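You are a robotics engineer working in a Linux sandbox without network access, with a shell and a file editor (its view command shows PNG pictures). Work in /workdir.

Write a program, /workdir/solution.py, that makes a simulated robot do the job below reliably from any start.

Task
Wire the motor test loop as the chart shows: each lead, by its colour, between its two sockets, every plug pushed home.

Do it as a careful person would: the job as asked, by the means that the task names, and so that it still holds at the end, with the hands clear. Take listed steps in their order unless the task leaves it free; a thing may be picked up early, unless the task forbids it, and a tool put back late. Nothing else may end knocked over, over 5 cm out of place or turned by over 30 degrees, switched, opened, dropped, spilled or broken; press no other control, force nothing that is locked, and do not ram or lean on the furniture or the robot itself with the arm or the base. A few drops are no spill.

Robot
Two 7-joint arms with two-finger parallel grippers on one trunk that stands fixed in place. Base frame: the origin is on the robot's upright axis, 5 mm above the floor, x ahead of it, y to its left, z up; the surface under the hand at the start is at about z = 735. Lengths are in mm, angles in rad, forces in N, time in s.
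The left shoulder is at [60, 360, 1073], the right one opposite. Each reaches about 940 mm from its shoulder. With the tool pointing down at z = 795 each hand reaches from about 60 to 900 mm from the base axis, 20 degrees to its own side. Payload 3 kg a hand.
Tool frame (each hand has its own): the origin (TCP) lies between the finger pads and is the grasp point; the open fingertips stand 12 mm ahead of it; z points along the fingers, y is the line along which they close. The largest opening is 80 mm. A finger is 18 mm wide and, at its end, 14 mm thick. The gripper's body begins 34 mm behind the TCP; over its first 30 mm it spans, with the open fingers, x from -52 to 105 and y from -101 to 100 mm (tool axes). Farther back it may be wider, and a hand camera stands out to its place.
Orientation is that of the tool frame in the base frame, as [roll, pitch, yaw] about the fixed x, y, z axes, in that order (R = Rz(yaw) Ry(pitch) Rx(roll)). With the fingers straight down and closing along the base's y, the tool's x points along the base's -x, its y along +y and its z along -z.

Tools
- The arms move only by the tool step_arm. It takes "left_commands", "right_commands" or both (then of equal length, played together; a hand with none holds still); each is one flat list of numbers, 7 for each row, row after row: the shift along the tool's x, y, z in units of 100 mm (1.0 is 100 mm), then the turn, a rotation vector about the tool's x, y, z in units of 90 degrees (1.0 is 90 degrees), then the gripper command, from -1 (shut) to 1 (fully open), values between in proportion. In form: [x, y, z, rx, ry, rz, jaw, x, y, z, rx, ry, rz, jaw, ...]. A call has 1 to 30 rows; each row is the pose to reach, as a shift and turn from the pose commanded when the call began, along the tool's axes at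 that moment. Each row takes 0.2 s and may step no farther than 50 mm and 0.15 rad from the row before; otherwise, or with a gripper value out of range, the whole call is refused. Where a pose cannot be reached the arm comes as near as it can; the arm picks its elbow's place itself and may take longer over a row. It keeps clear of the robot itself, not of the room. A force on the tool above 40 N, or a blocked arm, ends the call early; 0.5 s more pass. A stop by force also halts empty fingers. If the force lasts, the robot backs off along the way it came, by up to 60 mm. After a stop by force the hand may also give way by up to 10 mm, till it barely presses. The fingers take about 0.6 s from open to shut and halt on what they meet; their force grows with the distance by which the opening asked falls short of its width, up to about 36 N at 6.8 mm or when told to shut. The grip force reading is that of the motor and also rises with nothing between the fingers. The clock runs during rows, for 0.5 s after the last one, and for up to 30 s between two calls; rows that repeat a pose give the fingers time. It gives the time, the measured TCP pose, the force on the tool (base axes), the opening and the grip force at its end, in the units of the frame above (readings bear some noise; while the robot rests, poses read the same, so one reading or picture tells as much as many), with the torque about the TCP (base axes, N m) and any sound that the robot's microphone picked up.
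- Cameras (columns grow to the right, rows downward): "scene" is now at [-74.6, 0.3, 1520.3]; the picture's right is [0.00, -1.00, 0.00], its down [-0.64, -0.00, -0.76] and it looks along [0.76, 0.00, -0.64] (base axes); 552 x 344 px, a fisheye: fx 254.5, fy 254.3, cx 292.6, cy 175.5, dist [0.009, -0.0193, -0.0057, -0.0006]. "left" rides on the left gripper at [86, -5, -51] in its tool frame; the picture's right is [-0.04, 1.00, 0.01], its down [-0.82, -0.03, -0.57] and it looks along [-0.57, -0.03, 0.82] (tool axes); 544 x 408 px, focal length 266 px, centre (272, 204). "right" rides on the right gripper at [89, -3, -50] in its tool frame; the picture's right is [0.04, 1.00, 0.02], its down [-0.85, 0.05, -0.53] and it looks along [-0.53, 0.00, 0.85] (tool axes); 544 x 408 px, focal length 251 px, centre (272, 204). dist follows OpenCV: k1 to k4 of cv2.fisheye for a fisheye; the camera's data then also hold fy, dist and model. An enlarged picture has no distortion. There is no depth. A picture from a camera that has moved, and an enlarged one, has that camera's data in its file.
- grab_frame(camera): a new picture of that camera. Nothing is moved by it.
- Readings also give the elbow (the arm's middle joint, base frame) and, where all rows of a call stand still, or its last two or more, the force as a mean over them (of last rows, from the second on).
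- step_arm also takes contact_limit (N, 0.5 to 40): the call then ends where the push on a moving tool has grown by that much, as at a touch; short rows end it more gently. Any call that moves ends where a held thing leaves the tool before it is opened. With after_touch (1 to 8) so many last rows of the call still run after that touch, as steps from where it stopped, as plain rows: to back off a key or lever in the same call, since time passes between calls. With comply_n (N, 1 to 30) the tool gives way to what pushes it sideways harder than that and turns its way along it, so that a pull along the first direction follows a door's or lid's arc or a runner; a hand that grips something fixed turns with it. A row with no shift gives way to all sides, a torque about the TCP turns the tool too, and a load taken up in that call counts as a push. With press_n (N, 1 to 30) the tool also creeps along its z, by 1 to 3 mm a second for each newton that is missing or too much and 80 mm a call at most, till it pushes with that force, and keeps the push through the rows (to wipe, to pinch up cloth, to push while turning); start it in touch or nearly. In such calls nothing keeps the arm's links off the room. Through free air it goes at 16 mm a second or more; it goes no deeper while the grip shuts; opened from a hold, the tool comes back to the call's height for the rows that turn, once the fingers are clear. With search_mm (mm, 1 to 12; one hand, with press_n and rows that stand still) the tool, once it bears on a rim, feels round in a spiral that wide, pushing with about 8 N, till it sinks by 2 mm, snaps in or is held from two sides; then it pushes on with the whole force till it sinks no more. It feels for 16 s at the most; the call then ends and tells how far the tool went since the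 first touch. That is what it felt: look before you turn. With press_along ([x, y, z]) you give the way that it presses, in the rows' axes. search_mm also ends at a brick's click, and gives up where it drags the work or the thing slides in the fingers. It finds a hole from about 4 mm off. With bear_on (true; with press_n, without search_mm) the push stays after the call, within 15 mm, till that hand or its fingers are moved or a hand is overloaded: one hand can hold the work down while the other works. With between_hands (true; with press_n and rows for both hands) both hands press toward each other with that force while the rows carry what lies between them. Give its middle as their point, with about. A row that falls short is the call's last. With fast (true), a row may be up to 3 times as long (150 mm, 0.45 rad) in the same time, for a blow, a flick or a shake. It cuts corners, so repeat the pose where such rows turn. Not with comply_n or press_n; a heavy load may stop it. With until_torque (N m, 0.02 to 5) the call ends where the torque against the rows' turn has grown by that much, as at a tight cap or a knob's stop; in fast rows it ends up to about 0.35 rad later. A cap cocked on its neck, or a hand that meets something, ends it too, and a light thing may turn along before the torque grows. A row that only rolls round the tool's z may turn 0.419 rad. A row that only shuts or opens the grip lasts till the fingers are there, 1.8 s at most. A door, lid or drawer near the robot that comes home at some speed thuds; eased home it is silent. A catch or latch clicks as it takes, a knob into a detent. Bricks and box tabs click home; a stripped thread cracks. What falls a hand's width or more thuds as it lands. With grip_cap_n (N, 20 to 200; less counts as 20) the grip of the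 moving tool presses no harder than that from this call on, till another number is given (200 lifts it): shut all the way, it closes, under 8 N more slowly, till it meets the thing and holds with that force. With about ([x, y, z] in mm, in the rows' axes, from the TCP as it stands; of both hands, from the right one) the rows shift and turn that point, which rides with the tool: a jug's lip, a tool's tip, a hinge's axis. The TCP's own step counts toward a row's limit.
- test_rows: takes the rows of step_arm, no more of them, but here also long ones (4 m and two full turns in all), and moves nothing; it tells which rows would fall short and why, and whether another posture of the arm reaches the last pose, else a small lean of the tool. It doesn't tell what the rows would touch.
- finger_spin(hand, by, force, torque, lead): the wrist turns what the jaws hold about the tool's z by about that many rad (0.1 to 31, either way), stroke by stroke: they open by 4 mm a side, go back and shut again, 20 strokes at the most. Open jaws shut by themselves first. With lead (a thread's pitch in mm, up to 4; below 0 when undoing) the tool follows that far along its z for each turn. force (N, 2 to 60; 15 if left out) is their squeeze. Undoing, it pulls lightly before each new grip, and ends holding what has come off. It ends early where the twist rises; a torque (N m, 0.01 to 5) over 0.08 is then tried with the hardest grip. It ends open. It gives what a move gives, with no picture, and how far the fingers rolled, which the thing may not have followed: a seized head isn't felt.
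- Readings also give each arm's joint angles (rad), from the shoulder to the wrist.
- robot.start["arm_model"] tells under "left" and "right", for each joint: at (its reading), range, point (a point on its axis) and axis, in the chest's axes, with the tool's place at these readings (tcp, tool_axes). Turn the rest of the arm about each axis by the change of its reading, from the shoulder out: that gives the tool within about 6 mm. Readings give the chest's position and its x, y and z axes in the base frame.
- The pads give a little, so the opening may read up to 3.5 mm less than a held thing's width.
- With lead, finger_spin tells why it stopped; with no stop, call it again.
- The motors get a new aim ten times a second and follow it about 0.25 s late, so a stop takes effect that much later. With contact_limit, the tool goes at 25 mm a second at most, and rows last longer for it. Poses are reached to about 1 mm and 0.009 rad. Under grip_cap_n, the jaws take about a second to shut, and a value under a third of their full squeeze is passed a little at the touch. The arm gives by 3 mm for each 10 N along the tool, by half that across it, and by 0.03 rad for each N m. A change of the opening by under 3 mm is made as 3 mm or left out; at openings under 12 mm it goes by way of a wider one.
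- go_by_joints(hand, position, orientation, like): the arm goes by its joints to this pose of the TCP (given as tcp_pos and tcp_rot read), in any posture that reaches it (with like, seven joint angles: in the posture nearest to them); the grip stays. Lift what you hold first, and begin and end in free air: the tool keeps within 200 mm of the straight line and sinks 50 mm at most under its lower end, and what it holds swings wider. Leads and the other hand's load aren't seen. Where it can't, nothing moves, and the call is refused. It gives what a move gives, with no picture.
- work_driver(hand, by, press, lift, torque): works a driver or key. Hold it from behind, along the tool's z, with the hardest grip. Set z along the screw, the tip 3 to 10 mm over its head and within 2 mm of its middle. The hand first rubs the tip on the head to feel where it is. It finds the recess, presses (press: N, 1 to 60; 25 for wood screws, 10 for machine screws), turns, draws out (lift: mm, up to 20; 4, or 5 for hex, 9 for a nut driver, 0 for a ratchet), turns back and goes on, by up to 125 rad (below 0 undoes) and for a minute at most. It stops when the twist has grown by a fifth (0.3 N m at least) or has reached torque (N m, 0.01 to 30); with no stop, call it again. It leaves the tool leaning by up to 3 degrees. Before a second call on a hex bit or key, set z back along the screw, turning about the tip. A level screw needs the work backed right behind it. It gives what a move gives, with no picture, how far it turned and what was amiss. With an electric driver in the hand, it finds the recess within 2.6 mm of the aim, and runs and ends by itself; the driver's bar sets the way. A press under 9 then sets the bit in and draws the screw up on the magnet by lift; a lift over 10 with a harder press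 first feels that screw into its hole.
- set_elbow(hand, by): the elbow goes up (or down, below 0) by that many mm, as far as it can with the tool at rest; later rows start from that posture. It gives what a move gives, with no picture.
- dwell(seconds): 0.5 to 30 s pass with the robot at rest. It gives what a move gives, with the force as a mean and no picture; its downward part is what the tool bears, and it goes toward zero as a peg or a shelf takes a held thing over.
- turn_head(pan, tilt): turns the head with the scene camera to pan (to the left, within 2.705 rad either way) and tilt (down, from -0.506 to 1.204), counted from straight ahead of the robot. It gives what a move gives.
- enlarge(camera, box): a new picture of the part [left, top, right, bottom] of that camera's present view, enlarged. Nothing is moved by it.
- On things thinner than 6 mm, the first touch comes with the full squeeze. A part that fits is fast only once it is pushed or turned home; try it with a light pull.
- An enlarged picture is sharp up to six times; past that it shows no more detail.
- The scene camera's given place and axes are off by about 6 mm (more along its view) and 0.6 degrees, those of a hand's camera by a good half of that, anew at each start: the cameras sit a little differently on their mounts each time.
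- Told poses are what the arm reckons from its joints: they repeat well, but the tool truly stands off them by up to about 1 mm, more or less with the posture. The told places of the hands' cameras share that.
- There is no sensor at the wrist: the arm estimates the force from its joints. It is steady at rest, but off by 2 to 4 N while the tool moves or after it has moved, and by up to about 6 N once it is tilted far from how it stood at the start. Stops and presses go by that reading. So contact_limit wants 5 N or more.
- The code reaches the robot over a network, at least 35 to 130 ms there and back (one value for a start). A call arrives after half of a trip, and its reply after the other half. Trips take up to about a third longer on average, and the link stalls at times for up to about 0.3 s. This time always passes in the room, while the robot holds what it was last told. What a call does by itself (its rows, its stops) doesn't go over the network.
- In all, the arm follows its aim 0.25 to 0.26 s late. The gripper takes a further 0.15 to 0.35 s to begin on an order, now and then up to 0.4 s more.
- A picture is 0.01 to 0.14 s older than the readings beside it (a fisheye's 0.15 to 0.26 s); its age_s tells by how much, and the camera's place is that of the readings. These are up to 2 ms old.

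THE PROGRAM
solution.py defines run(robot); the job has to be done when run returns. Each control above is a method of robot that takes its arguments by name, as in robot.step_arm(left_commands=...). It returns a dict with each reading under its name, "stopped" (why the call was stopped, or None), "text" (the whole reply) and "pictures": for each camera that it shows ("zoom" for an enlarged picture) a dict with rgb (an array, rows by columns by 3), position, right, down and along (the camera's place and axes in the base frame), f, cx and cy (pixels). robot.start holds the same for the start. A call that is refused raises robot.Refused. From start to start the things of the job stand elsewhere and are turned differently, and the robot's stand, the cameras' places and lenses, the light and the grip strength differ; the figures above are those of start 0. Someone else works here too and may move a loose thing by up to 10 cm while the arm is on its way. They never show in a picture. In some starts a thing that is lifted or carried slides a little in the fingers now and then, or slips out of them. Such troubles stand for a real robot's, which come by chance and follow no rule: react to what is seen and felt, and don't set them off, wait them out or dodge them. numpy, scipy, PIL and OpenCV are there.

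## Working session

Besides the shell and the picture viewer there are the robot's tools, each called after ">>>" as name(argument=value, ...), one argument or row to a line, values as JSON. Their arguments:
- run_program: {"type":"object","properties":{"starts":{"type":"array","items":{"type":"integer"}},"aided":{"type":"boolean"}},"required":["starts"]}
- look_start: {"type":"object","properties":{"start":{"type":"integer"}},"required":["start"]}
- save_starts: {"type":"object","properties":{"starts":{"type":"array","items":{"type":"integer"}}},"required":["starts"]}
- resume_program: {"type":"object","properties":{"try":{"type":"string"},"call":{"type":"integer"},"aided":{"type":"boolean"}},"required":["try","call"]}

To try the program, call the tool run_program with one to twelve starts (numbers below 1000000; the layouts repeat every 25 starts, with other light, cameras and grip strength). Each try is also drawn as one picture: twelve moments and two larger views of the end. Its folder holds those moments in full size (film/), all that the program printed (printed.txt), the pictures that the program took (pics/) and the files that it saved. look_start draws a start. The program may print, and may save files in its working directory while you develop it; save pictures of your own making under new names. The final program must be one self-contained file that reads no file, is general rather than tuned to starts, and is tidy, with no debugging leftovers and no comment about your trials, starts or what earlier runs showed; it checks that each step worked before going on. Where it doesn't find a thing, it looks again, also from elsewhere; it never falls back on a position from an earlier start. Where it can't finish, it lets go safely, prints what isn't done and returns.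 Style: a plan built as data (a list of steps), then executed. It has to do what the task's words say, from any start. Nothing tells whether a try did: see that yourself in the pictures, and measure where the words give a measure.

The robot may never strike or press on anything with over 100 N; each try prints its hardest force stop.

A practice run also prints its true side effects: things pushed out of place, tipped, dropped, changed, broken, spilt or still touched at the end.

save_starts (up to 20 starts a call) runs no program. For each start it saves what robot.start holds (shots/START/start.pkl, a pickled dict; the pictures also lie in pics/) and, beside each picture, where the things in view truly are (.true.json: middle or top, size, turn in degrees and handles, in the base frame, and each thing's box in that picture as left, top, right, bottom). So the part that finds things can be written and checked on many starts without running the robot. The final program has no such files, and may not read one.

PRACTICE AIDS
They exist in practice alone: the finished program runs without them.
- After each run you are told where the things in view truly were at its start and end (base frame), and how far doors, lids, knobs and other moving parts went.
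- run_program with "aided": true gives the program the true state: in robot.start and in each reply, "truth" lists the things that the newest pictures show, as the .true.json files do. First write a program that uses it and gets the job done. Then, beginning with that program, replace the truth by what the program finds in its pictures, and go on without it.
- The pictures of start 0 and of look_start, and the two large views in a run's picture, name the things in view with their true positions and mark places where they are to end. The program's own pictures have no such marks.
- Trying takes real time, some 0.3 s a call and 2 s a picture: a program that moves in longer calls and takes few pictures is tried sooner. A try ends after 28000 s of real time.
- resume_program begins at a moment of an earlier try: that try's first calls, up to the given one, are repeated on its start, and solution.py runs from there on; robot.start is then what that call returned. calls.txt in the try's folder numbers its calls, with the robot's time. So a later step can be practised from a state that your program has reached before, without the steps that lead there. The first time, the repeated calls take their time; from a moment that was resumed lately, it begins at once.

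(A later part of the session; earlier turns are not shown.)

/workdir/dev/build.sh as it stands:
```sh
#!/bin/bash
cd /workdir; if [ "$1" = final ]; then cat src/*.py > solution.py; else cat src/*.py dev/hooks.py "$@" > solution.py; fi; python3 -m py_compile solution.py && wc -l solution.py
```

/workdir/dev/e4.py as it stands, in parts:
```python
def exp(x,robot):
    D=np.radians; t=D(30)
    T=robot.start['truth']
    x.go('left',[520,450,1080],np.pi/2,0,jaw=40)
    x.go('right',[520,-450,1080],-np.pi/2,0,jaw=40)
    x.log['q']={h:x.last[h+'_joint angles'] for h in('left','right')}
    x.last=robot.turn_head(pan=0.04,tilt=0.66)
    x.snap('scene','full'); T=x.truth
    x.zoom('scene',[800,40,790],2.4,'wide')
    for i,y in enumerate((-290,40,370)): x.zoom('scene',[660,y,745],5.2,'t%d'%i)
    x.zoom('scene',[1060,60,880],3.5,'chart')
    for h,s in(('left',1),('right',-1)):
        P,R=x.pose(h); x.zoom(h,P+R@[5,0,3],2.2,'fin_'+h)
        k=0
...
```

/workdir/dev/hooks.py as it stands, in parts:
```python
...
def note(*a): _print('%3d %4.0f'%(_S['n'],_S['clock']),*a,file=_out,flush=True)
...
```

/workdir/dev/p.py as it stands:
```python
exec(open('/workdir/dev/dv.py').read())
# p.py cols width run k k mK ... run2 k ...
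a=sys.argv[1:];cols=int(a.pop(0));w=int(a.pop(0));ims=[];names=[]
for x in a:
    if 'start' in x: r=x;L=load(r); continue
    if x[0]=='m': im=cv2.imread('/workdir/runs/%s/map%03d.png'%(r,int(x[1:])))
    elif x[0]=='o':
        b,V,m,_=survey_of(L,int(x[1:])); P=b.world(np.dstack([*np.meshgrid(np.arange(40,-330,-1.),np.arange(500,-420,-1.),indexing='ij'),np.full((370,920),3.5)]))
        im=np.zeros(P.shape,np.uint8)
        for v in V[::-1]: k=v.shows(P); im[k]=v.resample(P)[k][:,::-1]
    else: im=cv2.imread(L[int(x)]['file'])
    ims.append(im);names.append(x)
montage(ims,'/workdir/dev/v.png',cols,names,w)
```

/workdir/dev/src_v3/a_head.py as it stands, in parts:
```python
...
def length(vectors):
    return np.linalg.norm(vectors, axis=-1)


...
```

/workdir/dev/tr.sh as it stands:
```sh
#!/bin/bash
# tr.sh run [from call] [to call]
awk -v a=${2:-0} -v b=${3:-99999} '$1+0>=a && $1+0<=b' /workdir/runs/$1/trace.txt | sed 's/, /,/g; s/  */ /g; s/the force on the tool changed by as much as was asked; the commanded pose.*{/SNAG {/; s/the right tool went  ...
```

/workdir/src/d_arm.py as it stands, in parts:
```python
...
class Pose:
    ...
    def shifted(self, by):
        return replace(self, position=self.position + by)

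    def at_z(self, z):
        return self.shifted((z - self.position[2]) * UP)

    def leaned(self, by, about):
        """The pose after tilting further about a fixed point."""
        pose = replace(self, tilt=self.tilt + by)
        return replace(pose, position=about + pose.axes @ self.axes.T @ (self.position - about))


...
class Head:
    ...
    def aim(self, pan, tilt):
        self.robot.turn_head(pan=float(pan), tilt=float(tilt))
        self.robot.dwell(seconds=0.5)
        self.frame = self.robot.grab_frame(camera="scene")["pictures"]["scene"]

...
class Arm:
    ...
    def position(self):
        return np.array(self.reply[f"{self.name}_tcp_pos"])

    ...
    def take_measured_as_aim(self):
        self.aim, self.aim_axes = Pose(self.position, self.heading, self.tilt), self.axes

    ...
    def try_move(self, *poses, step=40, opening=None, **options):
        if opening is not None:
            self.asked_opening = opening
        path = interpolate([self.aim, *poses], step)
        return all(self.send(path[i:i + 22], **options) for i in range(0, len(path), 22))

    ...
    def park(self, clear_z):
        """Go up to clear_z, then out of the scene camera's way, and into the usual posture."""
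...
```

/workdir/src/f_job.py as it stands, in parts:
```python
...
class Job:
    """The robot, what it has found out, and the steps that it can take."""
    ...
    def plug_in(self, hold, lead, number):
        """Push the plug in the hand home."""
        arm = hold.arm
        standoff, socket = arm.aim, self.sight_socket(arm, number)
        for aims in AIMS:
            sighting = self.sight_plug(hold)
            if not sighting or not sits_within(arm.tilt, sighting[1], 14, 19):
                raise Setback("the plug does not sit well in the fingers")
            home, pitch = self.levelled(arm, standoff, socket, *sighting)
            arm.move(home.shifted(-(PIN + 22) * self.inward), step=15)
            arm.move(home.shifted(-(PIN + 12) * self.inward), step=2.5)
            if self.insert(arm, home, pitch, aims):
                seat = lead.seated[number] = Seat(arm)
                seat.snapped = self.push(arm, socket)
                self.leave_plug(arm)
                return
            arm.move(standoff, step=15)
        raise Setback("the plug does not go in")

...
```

```bash
cd /workdir && for r in 031_start16 033_start12 022_start14; do echo $r; grep -B5 -A9 -m1 "out of reach" runs/$r/trace.txt | sed 's/hand out of reach, approached as far as the arm can//; s/(1 is at the shoulder)//' | cut -c1-170; done; cat dev/e45.py | head -40
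```

```text
031_start16
286  561    seat p68 3 True -0.2 [[-211, 341, 5, 90], [-10, 108, 33, 90]]
293  567 == p71 red L at [-219, 341] lead -1 hand -1 tilt 30 op 22 front 19 cost 0.0/0.0 -> socket 1
293  567    saw [([-211, 340], -1, 0.92)] [[-211, 341, 5, 90], [-10, 108, 33, 90]]
296  572    do p72 red L at [-219, 341] lead -4 hand -4 tilt 30 op 22 front 19 cost 0.0/0.0 -> socket 1
302  582    took rise 0.2 op 9.5 grip 43
307  593   reply  {'left ': 'row 3 (row 3: joint 5, 6 at its end ; short by 14.0 mm and 0.0 rad)'} [0.3, 1.5, -1.1] 9.5
307  593 PRINT red lead: the left arm did not get there (out of reach); trying again
313  598 PRINT red lead: a plug is not in its socket; trying again
313  598    seat p76 1 False None [[-60, 241, 6, 84], [-11, 107, 33, 90]]
315  600   reply  {'left ': 'row 4 (row 4: joint 5, 6 at its end ; short by 21.0 mm and 0.105 rad)'} [-0.4, 3.5, -0.3] 39.5
317  602   reply  {'left ': 'row 1 (row 1: joint 5, 6 at its end ; short by 28.0 mm and 0.122 rad)'} [-1.0, 3.7, -0.4] 39.5
319  604   reply  {'left ': 'row 1 (row 1: joint 5, 6 at its end ; short by 24.0 mm and 0.105 rad)'} [-0.3, 4.3, -0.1] 39.5
324  608 == p79 red L at [-68, 244] lead -23 hand -23 tilt 30 op 22 front 19 cost 0.2/0.2 -> socket 1
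324  608    saw [([-60, 241], -22, 0.87)] [[-60, 241, 6, 84], [-11, 107, 33, 90]]
327  614    do p80 red L at [-68, 243] lead -21 hand -21 tilt 30 op 22 front 19 cost 0.1/0.1 -> socket 1
033_start12
373  719    seat p87 7 True -4.5 [[-88, 17, 12, 108], [-10, -154, 33, 90]]
380  725 == p90 yellow L at [-115, -5] lead 39 hand 39 tilt 0 op 15 front 59 cost 0.0/3.7 -> lay [-86, 159] 20
380  725    saw [([-81, 19], 29, 0.86)] [[-88, 17, 12, 108], [-10, -154, 33, 90]]
383  730    do p91 yellow L at [-101, 9] lead 46 hand 46 tilt 44 op 22 front 19 cost 0.8/0.8 -> socket 2
389  742    took rise -0.1 op 9.5 grip 37
396  756   reply  {'left ': 'row 3 (row 3: joint 5, 6 at its end ; short by 4.0 mm and 0.0 rad)'} [-0.2, -0.2, 1.0] 9.5
396  756 PRINT yellow lead: the left arm did not get there (out of reach); trying again
402  761 PRINT yellow lead: a plug is not in its socket; trying again
402  761    seat p95 2 False None [[-31, 166, 5, 90], [-10, -154, 32, 90]]
404  764   reply  {'left ': 'row 4 (row 4: joint 5, 6 at its end ; short by 27.0 mm and 0.122 rad)'} [-1.5, -1.9, -0.9] 39.5
406  767   reply  {'left ': 'row 1 (row 1: joint 5, 6 at its end ; short by 28.0 mm and 0.122 rad)'} [-0.3, -0.8, -0.6] 39.5
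408  768   reply  {'left ': 'row 1 (row 1: joint 5, 6 at its end ; short by 26.0 mm and 0.122 rad)'} [1.2, -1.7, 0.4] 39.5
413  773 == p98 yellow L at [-37, 164] lead 27 hand 7 tilt 44 op 28 front 17 cost 1.2/1.2 -> socket 2
413  773    saw [([-31, 167], 26, 0.9)] [[-31, 166, 5, 90], [-10, -154, 32, 90]]
416  778    do p99 yellow L at [-36, 164] lead 29 hand 9 tilt 44 op 28 front 17 cost 1.2/1.2 -> socket 2
022_start14
785 1195    saw [] [[-11, 106, 33, 90], [-15, 236, 33, 90]]
788 1200   test left hand would fall short: row 4, 5, 6, 7, 8, 9, 10 (row 4: joint 7 at its end ; short by 4.0 mm and 1.588 
789 1200    do p164 red L at [-65, 233] lead -3 hand -3 tilt 30 op 15 front 71 cost 1.7/5.3 -> lay [-177, 380] 80
795 1211    took rise 0.2 op 0.0 grip 21
795 1211 PRINT red lead: the fingers do not hold it (they are 0.0 mm apart); trying again
801 1219   reply  {'left ': 'row 2 (row 2: joint 5, 6 at its end ; short by 25.0 mm and 0.122 rad)'} [-0.2, -0.7, 0.6] 74.9
803 1221   reply  {'left ': 'row 1 (row 1: joint 5, 6 at its end ; short by 17.0 mm and 0.087 rad)'} [0.2, -0.3, 0.6] 74.9
805 1223   reply  {'left ': 'row 1 (row 1: joint 5, 6 at its end ; short by 12.0 mm and 0.07 rad)'} [-0.2, 0.2, 1.6] 74.9
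810 1228 == p167 black L at [-92, 296] lead 11 hand 36 tilt 0 op 25 front 101 cost 0.9/4.5 -> lay [-177, 380] 80
810 1228    saw [] [[-15, 284, 34, 89], [-11, 23, 33, 90]]
813 1231    do p168 black L at [-98, 272] lead -11 hand -11 tilt 44 op 15 front 111 cost 5.0/8.9 -> lay [-179, 380] 100
817 1238   reply  {'left ': 'row 2 (row 2: joint 6 at its end ; short by 4.0 mm and 0.0 rad)'} [0.8, 0.4, 2.2] 14.8
818 1241   reply  {'left ': 'row 9 (row 9: joint 6 at its end ; short by 3.0 mm and 0.0 rad)'} [1.7, -0.4, -0.3] 14.8
818 1241    touch 10.2 op 14.8
818 1241 PRINT black lead: a finger came down on something; trying again
# many cord relays with different releases
def _top(j,arm,c,tag):
    _S['ctx']=tag; arm.look(); o=[o for o in _S['truth'] or [] if o['name']==c+' test lead']
    return int(o[0].get('top_z',o[0].get('foot_top_z',[0,0])[1])-j.bench.table_z) if o else -1
def _rel(j,arm):
    c,v=_S['col'],_S['var']; z=[]; base=arm.aim
    wide=lambda a,b: next((w for w in (75,55,35) if arm.passes(j.skyline,[a,b],w)),20)
    up=lambda h: base.shifted(h*UP)
    if v==0:
        arm.set_opening(20); z.append(_top(j,arm,c,'r0')); arm.try_move(up(12),step=5); arm.set_opening(wide(up(12),up(45))); arm.try_move(up(45),step=7)
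    elif v==1:
        arm.set_opening(14); z.append(_top(j,arm,c,'r0')); arm.try_move(up(45),step=7); arm.set_opening(wide(up(45),up(45)))
    else:
        arm.try_move(up(30),step=7); arm.set_opening(wide(up(30),up(45))); z.append(_top(j,arm,c,'r0')); arm.try_move(up(45),step=7)
    arm.try_move(up(130),step=25); z.append(_top(j,arm,c,'high')); k=_S['pic']
    if z[-1]>90:
        for s in (1,-1):
            low=up(4); side=low.shifted(s*45*across(base.heading))
            if not arm.passes(j.skyline,[low,side],arm.opening): z.append('noroom'); continue
            arm.try_move(low,step=15,contact_limit=8); arm.try_move(side,step=8,contact_limit=8); arm.try_move(side.shifted(126*UP),step=20); z.append(_top(j,arm,c,'high')); base=side.shifted(-4*UP)
            if z[-1]<90: break
        else: note('   STUCK'); _S['stuck']=1
    note('   REL',v,c,'front %.0f tilt %.0f op %.0f'%(_S['g'].to_front,np.degrees(base.tilt),arm.opening),z,'p%d'%k)
Job.release=_rel
def _trial(j):
    rng=np.random.default_rng(int(j.bench.origin[0]*10))
    for i in range(21):
        if _S.get('stuck'): raise RuntimeError('stuck')
        sv=j.survey(); lead=j.leads[i%5]; pl=Planner(sv,j.skyline,j.arms,lead); lo=rng.choice([60,110,150,190])
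        ts=[t for cord in pl.loose_ends() for t in pl.layings(pl.cord_grasps(sv,j.arms,cord.where((cord.distances>lo))))]
        t=j.first_in_reach(cheapest(ts))
        if not t: continue
        _S.update(col=lead.colour,var=i%3,g=t.grasp)
        try: j.carry_out(t)
        except Setback as e: note('setback',e); j.give_up(t)
PREPARATION.append(Step('trial',_trial)); WIRING_ROUNDS=0
```

```bash
cd /workdir && cat > dev/e50.py <<'E'
def J(a,t): note('%-10s'%t,a.position,np.round(a.reply[a.name+'_joint angles'],2).tolist(),a.reply[a.name+'_elbow'])
def _seq(j,a,show):
    D=np.radians; S=lambda t: show and J(a,t)
    a.park(893); S('park')
    a.try_move(Pose(np.array([606,-164.3,822.7]),D(19.6),D(30)),opening=60); S('look')
    g=Pose(np.array([646,-154.3,762.]),D(21),D(30))
    a.try_move(g.at_z(822.7),opening=28); S('over'); a.try_move(g.at_z(805),step=30); a.try_move(g.at_z(773),step=4); S('low')
    a.try_move(g,step=2,contact_limit=6); S('down')
    s=Pose(np.array([698.4,-159.5,801.2]),D(4.3),D(30))
    a.try_move(g.at_z(805),s.at_z(805),step=25,contact_limit=9); a.try_move(s); S('standoff')
    return s
def _run(robot):
    j=Job(robot); a=j.arms[1]; j.park()
    for v in range(4):
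        s=_seq(j,a,v==0)
        if v==0:
            a.try_move(s.shifted([40,3,-15]),step=15); J(a,'near'); a.try_move(s.shifted([60,5,-15]),step=2.5); J(a,'near2')
            to=a.shoulder-a.position; to[2]=0; to/=length(to)
            for k in range(4):
                ok=a.try_move(a.aim.at_z(893)); J(a,'up %s'%ok)
                if ok: break
                a.try_move(a.aim.shifted(50*to)); J(a,'back')
        if v in(1,2):
            for k in range(3):
                a.reply=robot.set_elbow(hand='right',by=[0,60,-60][v]); note(a.reply['text'][:100].replace('\n',' '),[k for k in a.reply if 'elbow' in k]); J(a,'elbow')
            a.take_measured_as_aim(); ok=a.try_move(s.shifted([60,5,-15]),step=15); J(a,'near %s'%ok); a.try_move(s)
        if v==3:
            a.try_move(s.shifted([-60,0,60])); J(a,'back')
            a.reply=robot.go_by_joints(hand='right',position=a.position.tolist(),orientation=a.reply['right_tcp_rot'],like=[0.3,0.5,0,1.7,0,0.5,0.3]); J(a,'joints'); a.take_measured_as_aim()
        a.try_move(a.aim.shifted([-120,0,10]))
E
dev/build.sh dev/e50.py
```

```text
2004 solution.py
```

>>> run_program(
  starts=[74],
  aided=true,
)

```text
start 74: the program ran to its end; ended at 120 s after 62 calls; force stops 0; side effects: none; picture: runs/041_start74/film.png
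truly, at the start (base frame, mm): red test lead middle [593.0, 39.0, 746.0]; red plug middle [627.0, 281.0, 749.0], turned 5.0 degrees; red plug middle [559.0, -202.0, 749.0], turned 170.0 degrees; yellow test lead middle [584.0, 104.0, 747.0]; yellow plug middle [538.0, 333.0, 749.0], turned 169.0 degrees; yellow plug middle [614.0, -119.0, 749.0], turned -18.0 degrees; green test lead middle [753.0, 161.0, 746.0]; green plug middle [656.0, 357.0, 749.0], turned -122.0 degrees; green plug middle [761.0, -79.0, 749.0], turned 165.0 degrees; blue test lead middle [683.0, 12.0, 748.0]; blue plug middle [579.0, 218.0, 749.0], turned 16.0 degrees; blue plug middle [685.0, -213.0, 749.0], turned 168.0 degrees; black test lead middle [686.0, -8.0, 746.0]; black plug middle [648.0, 214.0, 749.0], turned -26.0 degrees; black plug middle [725.0, -238.0, 749.0], turned 179.0 degrees; orange fuse link middle [653.0, 469.0, 757.0], turned -60.0 degrees
truly, at the end (base frame, mm): red test lead middle [593.0, 39.0, 746.0]; red plug middle [627.0, 281.0, 749.0], turned 5.0 degrees; red plug middle [559.0, -202.0, 749.0], turned 170.0 degrees; yellow test lead middle [584.0, 104.0, 747.0]; yellow plug middle [538.0, 333.0, 749.0], turned 169.0 degrees; yellow plug middle [614.0, -119.0, 749.0], turned -18.0 degrees; green test lead middle [753.0, 161.0, 746.0]; green plug middle [656.0, 357.0, 749.0], turned -122.0 degrees; green plug middle [761.0, -79.0, 749.0], turned 165.0 degrees; blue test lead middle [683.0, 12.0, 748.0]; blue plug middle [579.0, 218.0, 749.0], turned 16.0 degrees; blue plug middle [685.0, -213.0, 749.0], turned 168.0 degrees; black test lead middle [686.0, -8.0, 746.0]; black plug middle [648.0, 214.0, 749.0], turned -26.0 degrees; black plug middle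 [725.0, -238.0, 749.0], turned 179.0 degrees; orange fuse link middle [653.0, 469.0, 757.0], turned -60.0 degrees
```

```bash
cd /workdir && sed 's/hand out of reach, approached as far as the arm can//; s/(1 is at the shoulder)//' $(ls -d runs/04*_start74 | tail -1)/trace.txt | cut -c1-200
```

```text
  6   11 park       [ 519.8 -449.9 1083.2] [-0.17, -0.25, -0.02, 2.31, -0.0, 1.07, -1.76] [61.9, -362.9, 1399.8]
  7   15 look       [ 605.9 -163.8  822.4] [0.13, 0.55, 0.05, 2.05, -2.0, -0.07, -1.3] [292.0, -324.9, 1300.2]
  8   16 over       [ 646.  -154.3  822.8] [0.56, 0.69, -0.44, 1.89, -1.74, -0.33, -1.39] [298.9, -254.0, 1269.0]
 10   19 low        [ 646.2 -154.5  773. ] [0.1, 0.75, 0.08, 1.86, -1.97, -0.06, -1.38] [333.1, -325.0, 1248.0]
 11   21 down       [ 645.9 -154.6  761.8] [0.07, 0.78, 0.12, 1.84, -2.02, -0.04, -1.35] [338.9, -331.0, 1241.0]
 13   26 standoff   [ 698.7 -159.9  801.5] [0.2, 0.71, -0.01, 1.9, -1.23, 0.06, -1.81] [322.9, -306.0, 1259.0]
 14   27 near       [ 738.3 -156.4  786.4] [0.13, 0.82, 0.09, 1.75, -1.12, 0.12, -1.96] [344.0, -317.1, 1226.8]
 15   30 near2      [ 758.  -154.5  786. ] [0.09, 0.87, 0.14, 1.68, -1.07, 0.16, -2.04] [352.0, -322.0, 1214.8]
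 16   31 up True    [ 758.1 -155.2  893.4] [-0.05, 0.65, 0.32, 1.79, -0.92, 0.3, -2.23] [316.1, -345.9, 1275.8]
 28   54 clock: 53.9 left_tcp_pos: [519.9, 450.4, 1082.8] left_tcp_rot: [-3.14, 0.002, 1.573] left_wrist_forc ['left_elbow', 'right_elbow']
 28   54 elbow      [ 698.3 -159.5  801.1] [0.2, 0.71, -0.0, 1.89, -1.23, 0.06, -1.8] [323.1, -306.1, 1258.9]
 29   55 clock: 54.7 left_tcp_pos: [519.9, 450.4, 1082.8] left_tcp_rot: [-3.14, 0.002, 1.573] left_wrist_forc ['left_elbow', 'right_elbow']
 29   55 elbow      [ 698.3 -159.5  801.2] [0.2, 0.71, -0.0, 1.89, -1.23, 0.06, -1.8] [323.1, -306.1, 1258.9]
 30   56 clock: 55.5 left_tcp_pos: [519.9, 450.3, 1082.8] left_tcp_rot: [-3.14, 0.002, 1.573] left_wrist_forc ['left_elbow', 'right_elbow']
 30   56 elbow      [ 698.3 -159.5  801.2] [0.2, 0.71, -0.0, 1.89, -1.23, 0.06, -1.8] [323.1, -306.1, 1258.9]
 31   57 near True  [ 758.7 -155.   787.2] [0.1, 0.87, 0.13, 1.68, -1.08, 0.16, -2.02] [352.0, -321.1, 1214.8]
 44   84 clock: 84.1 left_tcp_pos: [520.1, 450.3, 1083.0] left_tcp_rot: [-3.14, 0.002, 1.573] left_wrist_forc ['left_elbow', 'right_elbow']
 44   84 elbow      [ 698.3 -159.6  801. ] [-0.54, 0.99, 0.88, 1.88, -1.78, 0.59, -1.74] [343.1, -457.1, 1203.0]
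 45   85 clock: 85.3 left_tcp_pos: [520.1, 450.1, 1083.1] left_tcp_rot: [-3.14, 0.002, 1.573] left_wrist_forc ['left_elbow', 'right_elbow']
 45   85 elbow      [ 698.1 -159.5  801.6] [-0.73, 1.25, 1.14, 1.9, -1.96, 0.85, -1.83] [340.9, -511.8, 1140.0]
 46   86 clock: 86.4 left_tcp_pos: [520.2, 450.0, 1083.1] left_tcp_rot: [-3.14, 0.002, 1.573] left_wrist_forc ['left_elbow', 'right_elbow']
 46   86 elbow      [ 698.1 -160.   801.2] [-0.82, 1.47, 1.28, 1.92, -2.08, 1.03, -1.92] [333.1, -539.0, 1081.8]
 47   88 near True  [ 758.8 -152.9  787. ] [-0.65, 1.44, 1.19, 1.66, -1.98, 0.89, -1.99] [359.0, -491.9, 1085.1]
 60  117 back       [ 638.6 -160.1  861.6] [0.24, 0.45, -0.02, 2.15, -1.28, 0.07, -1.72] [267.1, -311.1, 1320.9]
 61  118 joints     [ 638.  -160.3  861.3] [-0.2, 0.5, 0.45, 2.13, -1.49, 0.25, -1.65] [279.9, -369.0, 1313.9]
 62  120 real time 55
```

```bash
cd /workdir && cat > dev/e50.py <<'E'
def J(a,t): note('%-10s'%t,a.position,np.round(a.reply[a.name+'_joint angles'],2).tolist(),a.reply[a.name+'_elbow'])
def _run(robot):
    j=Job(robot); a=j.arms[1]; j.park(); D=np.radians
    s=Pose(np.array([698.4,-159.5,801.2]),D(4.3),D(30))
    def joints(like):
        a.reply=robot.go_by_joints(hand='right',position=a.position.tolist(),orientation=a.reply['right_tcp_rot'],like=like); J(a,'joints'); a.take_measured_as_aim()
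    for v in range(5):
        note('--- variant',v)
        a.park(893); a.try_move(s.shifted([-90,0,70])); joints([0.2,0.6,0,1.8,-2.8,-0.4,-0.4])
        ok=a.try_move(s); J(a,'standoff %s'%ok)
        if v==0:
            a.try_move(s.shifted([40,3,-15]),step=15); J(a,'near'); a.try_move(s.shifted([70,5,-15]),step=2.5); J(a,'near2')
            for k in range(6):
                ok=a.try_move(a.aim.at_z(893)); J(a,'up %s'%ok)
                if ok: break
                ok=a.try_move(a.aim.shifted([-50,0,10]),step=15); J(a,'back %s'%ok)
            ok=a.try_move(a.park_pose,step=48); J(a,'park %s'%ok); continue
        if v in(1,2):
            for k in range(4):
                a.reply=robot.set_elbow(hand='right',by=[0,60,-30][v]); J(a,'elbow')
        if v==3:
            a.try_move(s.shifted([-40,0,0])); a.try_move(a.aim.leaned(0.6,a.aim.position)); J(a,'leaned'); a.try_move(s); J(a,'back')
        if v==4:
            a.try_move(s.shifted([-40,0,0])); a.try_move(replace(a.aim,heading=a.aim.heading-1.0)); J(a,'swung'); a.try_move(s); J(a,'back')
        a.take_measured_as_aim(); ok=a.try_move(s.shifted([65,5,-15]),step=15); J(a,'near %s'%ok); a.try_move(s)
        a.try_move(a.aim.shifted([-150,0,10]))
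E
dev/build.sh dev/e50.py
```

```text
2000 solution.py
```

>>> run_program(
  starts=[74],
  aided=true,
)

```text
start 74: the program ran to its end; ended at 129 s after 81 calls; force stops 0; side effects: none; picture: runs/042_start74/film.png
truly, at the start (base frame, mm): red test lead middle [593.0, 39.0, 746.0]; red plug middle [627.0, 281.0, 749.0], turned 5.0 degrees; red plug middle [559.0, -202.0, 749.0], turned 170.0 degrees; yellow test lead middle [584.0, 104.0, 747.0]; yellow plug middle [538.0, 333.0, 749.0], turned 169.0 degrees; yellow plug middle [614.0, -119.0, 749.0], turned -18.0 degrees; green test lead middle [753.0, 161.0, 746.0]; green plug middle [656.0, 357.0, 749.0], turned -122.0 degrees; green plug middle [761.0, -79.0, 749.0], turned 165.0 degrees; blue test lead middle [683.0, 12.0, 748.0]; blue plug middle [579.0, 218.0, 749.0], turned 16.0 degrees; blue plug middle [685.0, -213.0, 749.0], turned 168.0 degrees; black test lead middle [686.0, -8.0, 746.0]; black plug middle [648.0, 214.0, 749.0], turned -26.0 degrees; black plug middle [725.0, -238.0, 749.0], turned 179.0 degrees; orange fuse link middle [653.0, 469.0, 757.0], turned -60.0 degrees
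truly, at the end (base frame, mm): red test lead middle [593.0, 39.0, 746.0]; red plug middle [627.0, 281.0, 749.0], turned 5.0 degrees; red plug middle [559.0, -202.0, 749.0], turned 170.0 degrees; yellow test lead middle [584.0, 104.0, 747.0]; yellow plug middle [538.0, 333.0, 749.0], turned 169.0 degrees; yellow plug middle [614.0, -119.0, 749.0], turned -18.0 degrees; green test lead middle [753.0, 161.0, 746.0]; green plug middle [656.0, 357.0, 749.0], turned -122.0 degrees; green plug middle [761.0, -79.0, 749.0], turned 165.0 degrees; blue test lead middle [683.0, 12.0, 748.0]; blue plug middle [579.0, 218.0, 749.0], turned 16.0 degrees; blue plug middle [685.0, -213.0, 749.0], turned 168.0 degrees; black test lead middle [686.0, -8.0, 746.0]; black plug middle [648.0, 214.0, 749.0], turned -26.0 degrees; black plug middle [725.0, -238.0, 749.0], turned 179.0 degrees; orange fuse link middle [653.0, 469.0, 757.0], turned -60.0 degrees
```

```bash
cd /workdir && sed 's/hand out of reach, approached as far as the arm can//; s/(1 is at the shoulder)//' $(ls -d runs/04*_start74 | tail -1)/trace.txt | cut -c1-150
```

```text
  6   11 --- variant 0
  8   17 joints     [ 608.  -158.7  870.8] [0.86, 0.59, -0.61, 1.87, -2.58, -0.3, -0.17] [247.0, -217.2, 1299.0]
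  9   18 standoff True [ 698.1 -161.   801.9] [0.66, 0.95, -0.54, 1.42, -2.46, -0.41, -0.22] [322.0, -211.9, 1200.1]
 10   20 near       [ 738.7 -157.9  786.3] [0.62, 1.15, -0.61, 1.12, -2.41, -0.54, -0.15] [345.0, -216.0, 1140.9]
 11   22   reply  {'right ': 'row 8 (row 8: joint 5, 6 at its end ; short by 3.0 mm and 0.0 rad)'} [-1.0, 1.0, -1.7] 80.1
 11   22 near2      [ 754.3 -157.   787.8] [0.48, 1.2, -0.37, 0.91, -2.83, -0.58, 0.14] [359.0, -236.0, 1118.0]
 12   22   reply  {'right ': 'row 1 (row 1: joint 5, 6 at its end ; short by 22.0 mm and 0.0 rad)'} [-1.8, 1.5, -2.8] 80.1
 12   22 up False   [ 753.7 -157.8  801.3] [0.5, 1.16, -0.38, 0.95, -2.83, -0.57, 0.13] [356.0, -234.9, 1130.9]
 13   24 back True  [ 703.7 -157.1  811.1] [0.63, 0.93, -0.48, 1.39, -2.6, -0.4, -0.1] [322.9, -217.0, 1203.0]
 14   25 up True    [ 703.7 -157.8  892.2] [0.69, 0.83, -0.58, 1.38, -2.61, -0.54, -0.08] [305.0, -216.8, 1235.0]
 15   26   reply  {'right ': 'row 2 (row 2: joint 5, 6 at its end ; short by 30.0 mm and 0.14 rad)'} [-1.9, 1.5, -1.9] 80.1
 15   26 park False [ 690.8 -178.   905.2] [0.65, 0.77, -0.49, 1.4, -2.85, -0.57, 0.2] [301.0, -226.0, 1248.9]
 15   26 --- variant 1
 17   28   reply  {'right ': 'row 1 (row 1: joint 5, 6 at its end ; short by 26.0 mm and 0.122 rad)'} [-1.2, 1.5, -1.0] 80.1
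 19   29   reply  {'right ': 'row 1 (row 1: joint 5, 6 at its end ; short by 24.0 mm and 0.105 rad)'} [-1.4, 2.6, -0.7] 80.1
 21   30   reply  {'right ': 'row 1 (row 1: joint 5, 6 at its end ; short by 24.0 mm and 0.105 rad)'} [-0.5, 0.8, -0.5] 80.1
 24   41 joints     [ 608.9 -159.2  871.1] [0.86, 0.59, -0.62, 1.86, -2.57, -0.31, -0.17] [248.0, -215.0, 1297.0]
 25   42 standoff True [ 697.8 -159.9  800.2] [0.66, 0.95, -0.54, 1.42, -2.45, -0.41, -0.22] [322.1, -211.0, 1198.8]
 26   43 elbow      [ 697.9 -159.7  801.1] [0.66, 0.95, -0.54, 1.43, -2.45, -0.41, -0.22] [321.9, -212.1, 1200.0]
 27   44 elbow      [ 697.9 -159.7  801.1] [0.66, 0.95, -0.54, 1.43, -2.45, -0.41, -0.22] [321.9, -212.1, 1200.0]
 28   45 elbow      [ 697.9 -159.7  801.1] [0.66, 0.95, -0.54, 1.43, -2.45, -0.41, -0.22] [321.9, -212.1, 1200.0]
 29   46 elbow      [ 697.9 -159.7  801.1] [0.66, 0.95, -0.54, 1.43, -2.45, -0.41, -0.22] [321.9, -212.1, 1200.0]
 30   47   reply  {'right ': 'row 5 (row 5: joint 6 at its end ; short by 10.0 mm and 0.0 rad)'} [-0.7, 0.4, -2.2] 80.1
 30   47 near False [ 754.6 -156.1  788.8] [0.51, 1.19, -0.44, 0.93, -2.72, -0.58, 0.08] [357.2, -233.0, 1120.1]
 32   51 --- variant 2
 34   53   reply  {'right ': 'row 4 (row 4: joint 5, 6 at its end ; short by 6.0 mm and 0.035 rad)'} [0.1, 2.1, -0.5] 80.1
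 36   56   reply  {'right ': 'row 1 (row 1: joint 5, 6 at its end ; short by 23.0 mm and 0.122 rad)'} [-1.6, 2.3, -1.6] 80.1
 38   57   reply  {'right ': 'row 1 (row 1: joint 5, 6 at its end ; short by 23.0 mm and 0.122 rad)'} [-0.6, 1.8, -1.5] 80.1
 41   68 joints     [ 608.5 -159.4  871.2] [0.86, 0.59, -0.62, 1.86, -2.58, -0.31, -0.17] [247.1, -215.0, 1297.9]
 42   69 standoff True [ 698.1 -159.6  800.7] [0.65, 0.94, -0.53, 1.43, -2.46, -0.4, -0.23] [322.0, -211.9, 1200.8]
 43   70 elbow      [ 697.9 -159.   801.1] [0.88, 1.09, -0.92, 1.54, -1.8, -0.56, -0.66] [303.2, -168.1, 1176.0]
 44   71 elbow      [ 698.  -159.5  801.1] [0.88, 1.09, -0.92, 1.54, -1.8, -0.56, -0.66] [304.0, -168.0, 1176.0]
 45   72 elbow      [ 698.  -159.5  801.1] [0.88, 1.09, -0.92, 1.54, -1.8, -0.56, -0.66] [304.0, -168.0, 1176.0]
 46   73 elbow      [ 698.  -159.5  801.1] [0.88, 1.09, -0.92, 1.54, -1.8, -0.56, -0.66] [304.0, -168.0, 1176.0]
 47   75   reply  {'right ': 'row 5 (row 5: joint 5, 6 at its end ; short by 9.0 mm and 0.0 rad)'} [-1.5, 1.4, -2.2] 80.1
 47   75 near False [ 755.  -154.9  788.4] [0.48, 1.2, -0.36, 0.9, -2.84, -0.58, 0.14] [359.0, -237.0, 1117.1]
 49   77 --- variant 3
 51   80   reply  {'right ': 'row 4 (row 4: joint 5, 6 at its end ; short by 4.0 mm and 0.035 rad)'} [0.4, 0.8, -0.1] 80.1
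 53   81   reply  {'right ': 'row 1 (row 1: joint 5, 6 at its end ; short by 22.0 mm and 0.122 rad)'} [0.1, 0.4, -0.7] 80.1
 55   83   reply  {'right ': 'row 1 (row 1: joint 5, 6 at its end ; short by 23.0 mm and 0.122 rad)'} [-1.4, 0.9, -1.9] 80.1
 58   94 joints     [ 608.1 -159.1  870.9] [0.87, 0.59, -0.63, 1.87, -2.55, -0.31, -0.19] [247.0, -214.2, 1297.9]
 59   95 standoff True [ 698.7 -159.8  801.4] [0.66, 0.94, -0.54, 1.44, -2.43, -0.4, -0.25] [321.0, -212.2, 1202.0]
 61   97 leaned     [ 658.9 -159.7  801.5] [0.5, 0.62, -0.13, 2.09, -2.74, 0.7, -0.1] [284.0, -248.9, 1283.0]
 62   99 back       [ 698.8 -159.1  802.2] [0.7, 0.96, -0.63, 1.47, -2.25, -0.41, -0.39] [317.9, -205.0, 1201.0]
 63  101   reply  {'right ': 'row 5 (row 5: joint 5, 6 at its end ; short by 10.0 mm and 0.0 rad)'} [0.2, 1.8, -1.1] 80.1
 63  101 near False [ 753.8 -156.2  787.9] [0.49, 1.19, -0.37, 0.92, -2.84, -0.57, 0.14] [358.1, -235.0, 1119.1]
 65  103 --- variant 4
 67  106   reply  {'right ': 'row 4 (row 4: joint 5, 6 at its end ; short by 6.0 mm and 0.035 rad)'} [0.0, 1.4, -0.3] 80.1
 69  107   reply  {'right ': 'row 1 (row 1: joint 5, 6 at its end ; short by 24.0 mm and 0.122 rad)'} [-0.2, 0.5, -1.2] 80.1
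 71  109   reply  {'right ': 'row 1 (row 1: joint 5, 6 at its end ; short by 21.0 mm and 0.122 rad)'} [0.5, 0.9, -0.5] 80.1
 74  120 joints     [ 608.2 -159.5  871.4] [0.88, 0.6, -0.65, 1.86, -2.54, -0.32, -0.19] [245.9, -212.0, 1295.9]
 75  121 standoff True [ 698.7 -159.1  801.7] [0.66, 0.95, -0.55, 1.43, -2.42, -0.4, -0.26] [320.9, -211.1, 1200.2]
 77  123   reply  {'right ': 'row 5 (row 5: joint 5, 6 at its end ; short by 0.0 mm and 0.087 rad)'} [0.4, 2.3, -1.1] 80.1
 77  123 swung      [ 658.8 -158.9  801.4] [0.92, 1.07, -0.72, 1.36, -2.84, -0.57, 0.84] [288.0, -147.9, 1170.1]
 78  125 back       [ 698.6 -159.5  802.3] [0.6, 0.93, -0.42, 1.39, -2.72, -0.39, -0.02] [325.1, -220.0, 1201.8]
 79  126   reply  {'right ': 'row 5 (row 5: joint 6 at its end ; short by 10.0 mm and 0.0 rad)'} [-1.5, 0.6, -2.2] 80.1
 79  126 near False [ 753.9 -155.9  788.1] [0.51, 1.19, -0.44, 0.93, -2.73, -0.57, 0.08] [357.0, -232.9, 1120.1]
 81  129 real time 57
```

```bash
cd /workdir && grep -n "PRINT\|reply" runs/040_start67/trace.txt | cut -c1-260; echo; dev/tr.sh 040_start67 | grep -B9 -A6 "not in its socket\|caught on"
```

```text
45:260  461   reply 1 (left hand): the force on the tool passed its limit at 40 N (the readings are from after the  {} [-2.1, 1.1, 3.6] 1.6
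47:265  473 PRINT yellow lead: a plug is not in its socket; trying again
67:349  631   reply 8 (left hand): the force on the tool changed by as much as was asked; the commanded pose now li {} [1.5, 1.8, -2.1] 9.4
68:350  633   reply 2 (left hand): the force on the tool changed by as much as was asked; the commanded pose now li {} [2.0, -1.0, -2.3] 9.4
69:357  644 PRINT red lead: it is caught on something; trying again
93:465  836 PRINT blue lead: seen from close by, it cannot be taken there; trying again
99:479  848 PRINT blue lead: seen from close by, it cannot be taken there; trying again
129:601 1046 PRINT All leads are connected.

227 375 == p66 yellow L at [-227,246] lead 138 hand 138 tilt 30 op 22 front 19 cost 0.0/0.3 -> socket 2 top [-103,250] land [-215,-30] -47
227 375 saw [([-257,-174],-62,0.93),([-233,251],137,0.91)] [[-234,252,5,90],[-255,-175,5,90]]
230 380 do p67 yellow L at [-229,245] lead 138 hand 138 tilt 30 op 22 front 19 cost 0.0/0.3 -> socket 2 top [-103,240] land [-215,-30] -47
236 389 took rise -0.1 op 9.4 grip 32
248 435 insert p70 True nose 0.6 pitch 2/[3] rest0 |-12.7,-0.4,0.2 c-6.7,-0.3,-0.1
253 451 push False c11.6,0.3,0.1 c13.2,0.3,0.3 c14.0,0.2,1.3 c13.7,0.3,0.9 c13.4,0.5,0.7
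257 456 PUSH HOME 2 2.749999999999993
260 461 reply 1 (left hand): the force on the tool passed its limit at 40 N (the readings are from after the {} [-2.1,1.1,3.6] 1.6
260 461 took rise -0.1 op 1.6 grip 32
265 473 PRINT yellow lead: a plug is not in its socket; trying again
265 473 seat p71 2 False -2.8 [[-89,159,7,76],[-221,-1,5,90]]
272 478 == p74 yellow L at [-229,2] lead -13 hand -13 tilt 30 op 22 front 19 cost 0.0/0.3 -> socket 2 top [-103,0] land [-215,-30] -47
272 478 saw [([-222,0],-13,0.93),([-89,162],-30,0.91)] [[-89,159,7,76],[-221,-1,5,90]]
275 482 do p75 yellow L at [-227,3] lead -14 hand -14 tilt 30 op 22 front 19 cost 0.0/0.3 -> socket 2 top [-103,0] land [-215,-30] -47
281 493 took rise -0.1 op 9.4 grip 32
293 536 insert p78 True nose -0.5 pitch 0/[0] rest0 |-9.4,-0.2,0.4 c-6.1,-0.1,0.4
--
325 590 insert p86 True nose -0.8 pitch -3/[-3] rest0 |-8.7,0.0,-0.2 c-6.2,-0.1,0.1
327 596 push True c8.3,0.3,-0.3 c8.4,0.1,-0.2
331 600 seat p87 7 True 0.7 [[-11,-154,32,90],[-11,152,32,90]]
338 606 == p90 red L at [-173,-167] lead -92 hand -72 tilt 30 op 28 front 17 cost 1.3/1.6 -> socket 3 top [-103,-140] land [-165,370] 44
338 606 saw [([-173,-173],-92,0.93),([-109,236],150,0.78)] [[-111,237,5,90],[-172,-175,5,90]]
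341 613 do p91 red L at [-170,-169] lead -93 hand -73 tilt 30 op 28 front 17 cost 1.4/1.6 -> socket 3 top [-103,-140] land [-165,370] 44
347 624 took rise -0.1 op 9.4 grip 32
349 631 reply 8 (left hand): SNAG {} [1.5,1.8,-2.1] 9.4
350 633 reply 2 (left hand): SNAG {} [2.0,-1.0,-2.3] 9.4
357 644 PRINT red lead: it is caught on something; trying again
366 652 == p96 red L at [-175,-171] lead -49 hand -49 tilt 44 op 16 front 19 cost 3.3/3.5 -> socket 3 top [-103,-170] land [-165,370] 44
366 652 saw [([-102,234],130,0.9),([-170,-177],-49,0.89)] [[-104,237,5,90],[-168,-179,5,90]]
369 659 do p97 red L at [-171,-171] lead -51 hand -51 tilt 44 op 19 front 19 cost 1.9/2.1 -> socket 3 top [-103,-170] land [-165,370] 44
375 669 took rise -0.0 op 9.8 grip 33
387 718 insert p100 True nose 0.0 pitch -3/[0] rest-4 |-5.7,-0.3,0.5
389 724 push True c11.6,-0.0,-0.9 c11.6,0.2,-0.8
```

```bash
cd /workdir && python3 dev/p.py 3 520 040_start67 69 70 71 77 78 79; sed -n '247,266p' runs/040_start67/calls.txt; grep -h "push " runs/040_start67/trace.txt; grep -h -A3 "PUSH HOME" runs/03[3-9]*/trace.txt runs/040*/trace.txt | cut -c1-150 | head -70
```

```text
247 433.2 s step_arm
248 435.4 s step_arm
249 438.8 s step_arm
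250 442.2 s step_arm
251 445.6 s step_arm
252 449.0 s step_arm
253 451.2 s step_arm
254 452.9 s step_arm
255 454.1 s step_arm
256 456.2 s step_arm
257 456.3 s enlarge
258 457.8 s step_arm
259 460.2 s step_arm
260 461.4 s step_arm
261 465.0 s step_arm
262 468.0 s step_arm
263 469.8 s step_arm
264 471.6 s step_arm
265 472.8 s step_arm
266 473.8 s step_arm
119  194    push True c10.3,0.3,-0.7 c10.2,0.5,-0.9
152  245    push True c7.0,-0.1,0.3 c6.9,-0.1,0.2
185  319    push True c8.9,-0.0,0.5 c8.8,-0.1,0.5
216  365    push True c6.5,0.2,0.0 c6.3,0.1,-0.3
253  451    push False c11.6,0.3,0.1 c13.2,0.3,0.3 c14.0,0.2,1.3 c13.7,0.3,0.9 c13.4,0.5,0.7
295  542    push True c8.1,-0.1,-1.1 c8.0,-0.0,-1.0
327  596    push True c8.3,0.3,-0.3 c8.4,0.1,-0.2
389  724    push True c11.6,-0.0,-0.9 c11.6,0.2,-0.8
421  776    push True c8.4,-0.1,-0.2 c8.3,-0.1,-0.2
536  953    push True c7.9,0.5,0.7 c7.6,0.9,0.3
568 1007    push True c8.6,-0.1,-1.1 c8.4,-0.2,-1.0
290  558    PUSH HOME 3 5.749999999999992
293  564    took rise -0.1 op 9.2 grip 38
295  569    push True c7.1,-1.7,-1.1 c7.1,-1.5,-0.3
297  572    seat p73 3 True -5.8 [[-10, 106, 32, 90], [-200, 321, 5, 90]]
--
327  619    PUSH HOME 1 5.500000000000019
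330  624    took rise -0.1 op 9.0 grip 38
332  630    push True c6.3,-0.6,-0.7 c6.3,-0.6,-0.3
334  632    seat p80 1 True -5.5 [[-10, 106, 32, 90], [-10, 237, 32, 90]]
--
366  706    PUSH HOME 7 4.499999999999926
369  711    took rise -0.2 op 9.2 grip 38
371  717    push True c5.5,1.8,0.1 c5.4,1.6,0.4
373  719    seat p87 7 True -4.5 [[-88, 17, 12, 108], [-10, -154, 33, 90]]
--
292  514    PUSH HOME 3 5.749999999999929
295  519    took rise -0.2 op 9.4 grip 40
297  525    push True c6.6,-0.8,-0.2 c6.5,-0.9,0.1
299  527    seat p85 3 True -5.7 [[-11, 107, 33, 90], [-183, 299, 5, 90]]
--
329  572    PUSH HOME 1 5.500000000000013
332  576    took rise -0.3 op 9.2 grip 40
334  582    push True c5.6,0.2,-0.3 c5.6,0.1,0.0
336  585    seat p92 1 True -5.5 [[-11, 107, 33, 90], [-12, 237, 33, 90]]
--
368  657    PUSH HOME 7 4.750000000000022
371  662    took rise 0.0 op 9.4 grip 40
373  668    push True c5.3,1.7,-0.9 c5.3,1.3,-0.4
375  670    seat p99 7 True -4.8 [[-134, -15, 5, 90], [-11, -153, 33, 90]]
--
261  454    PUSH HOME 3 5.999999999999973
264  459    took rise -0.1 op 9.2 grip 24
266  464    push True c10.6,0.3,-0.5 c10.7,0.5,-0.2
268  467    seat p68 3 True -6.0 [[-11, 106, 33, 90], [-156, 286, 5, 90]]
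--
298  508    PUSH HOME 1 6.499999999999966
301  512    took rise -0.0 op 9.2 grip 24
303  518    push True c11.1,-0.2,-1.0 c11.3,0.1,-0.2
305  520    seat p75 1 True -6.5 [[-11, 107, 33, 90], [-11, 237, 33, 89]]
--
338  593    PUSH HOME 2 6.499999999999994
341  597    took rise 0.2 op 9.6 grip 24
344  606    push True c7.0,0.2,-0.3 c14.9,0.1,-0.6 c15.0,0.5,0.2
346  609    seat p82 2 True -6.5 [[-11, 154, 33, 90], [-167, 42, 5, 88]]
--
300  514    PUSH HOME 2 7.000000000000064
303  519    took rise 0.4 op 9.2 grip 28
305  524    push True c16.1,-0.7,0.3 c16.1,-0.7,0.4
307  527    seat p74 2 True -7.0 [[-10, 154, 33, 91], [-228, 0, 5, 90]]
--
337  574    PUSH HOME 7 7.250000000000075
340  578    took rise -0.1 op 9.4 grip 28
343  587    push True c13.0,0.3,-1.4 c18.3,0.4,-1.2 c18.3,-0.0,-1.0
345  590    seat p81 7 True -7.3 [[-10, 154, 33, 90], [-11, -153, 33, 91]]
--
379  668    PUSH HOME 3 7.500000000000062
382  673    took rise 0.3 op 9.2 grip 27
385  682    push True c12.9,1.2,0.1 c21.8,1.6,1.5 c21.8,1.5,1.5
387  685    seat p88 3 True -7.5 [[-215, 385, 5, 90], [-11, 108, 33, 90]]
--
338  586    PUSH HOME 3 4.499999999999902
341  591    took rise -0.3 op 8.6 grip 24
343  597    push True c11.8,-0.3,-1.3 c12.2,-0.2,-1.0
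345  600    seat p79 3 True -4.5 [[-10, 108, 32, 89], [-142, 323, 5, 90]]
--
376  648    PUSH HOME 1 5.49999999999993
379  652    took rise -0.2 op 2.0 grip 24
385  664 PRINT red lead: a plug is not in its socket; trying again
385  664    seat p86 1 False -5.5 [[-10, 108, 31, 90], [-126, 292, 5, 90]]
--
```

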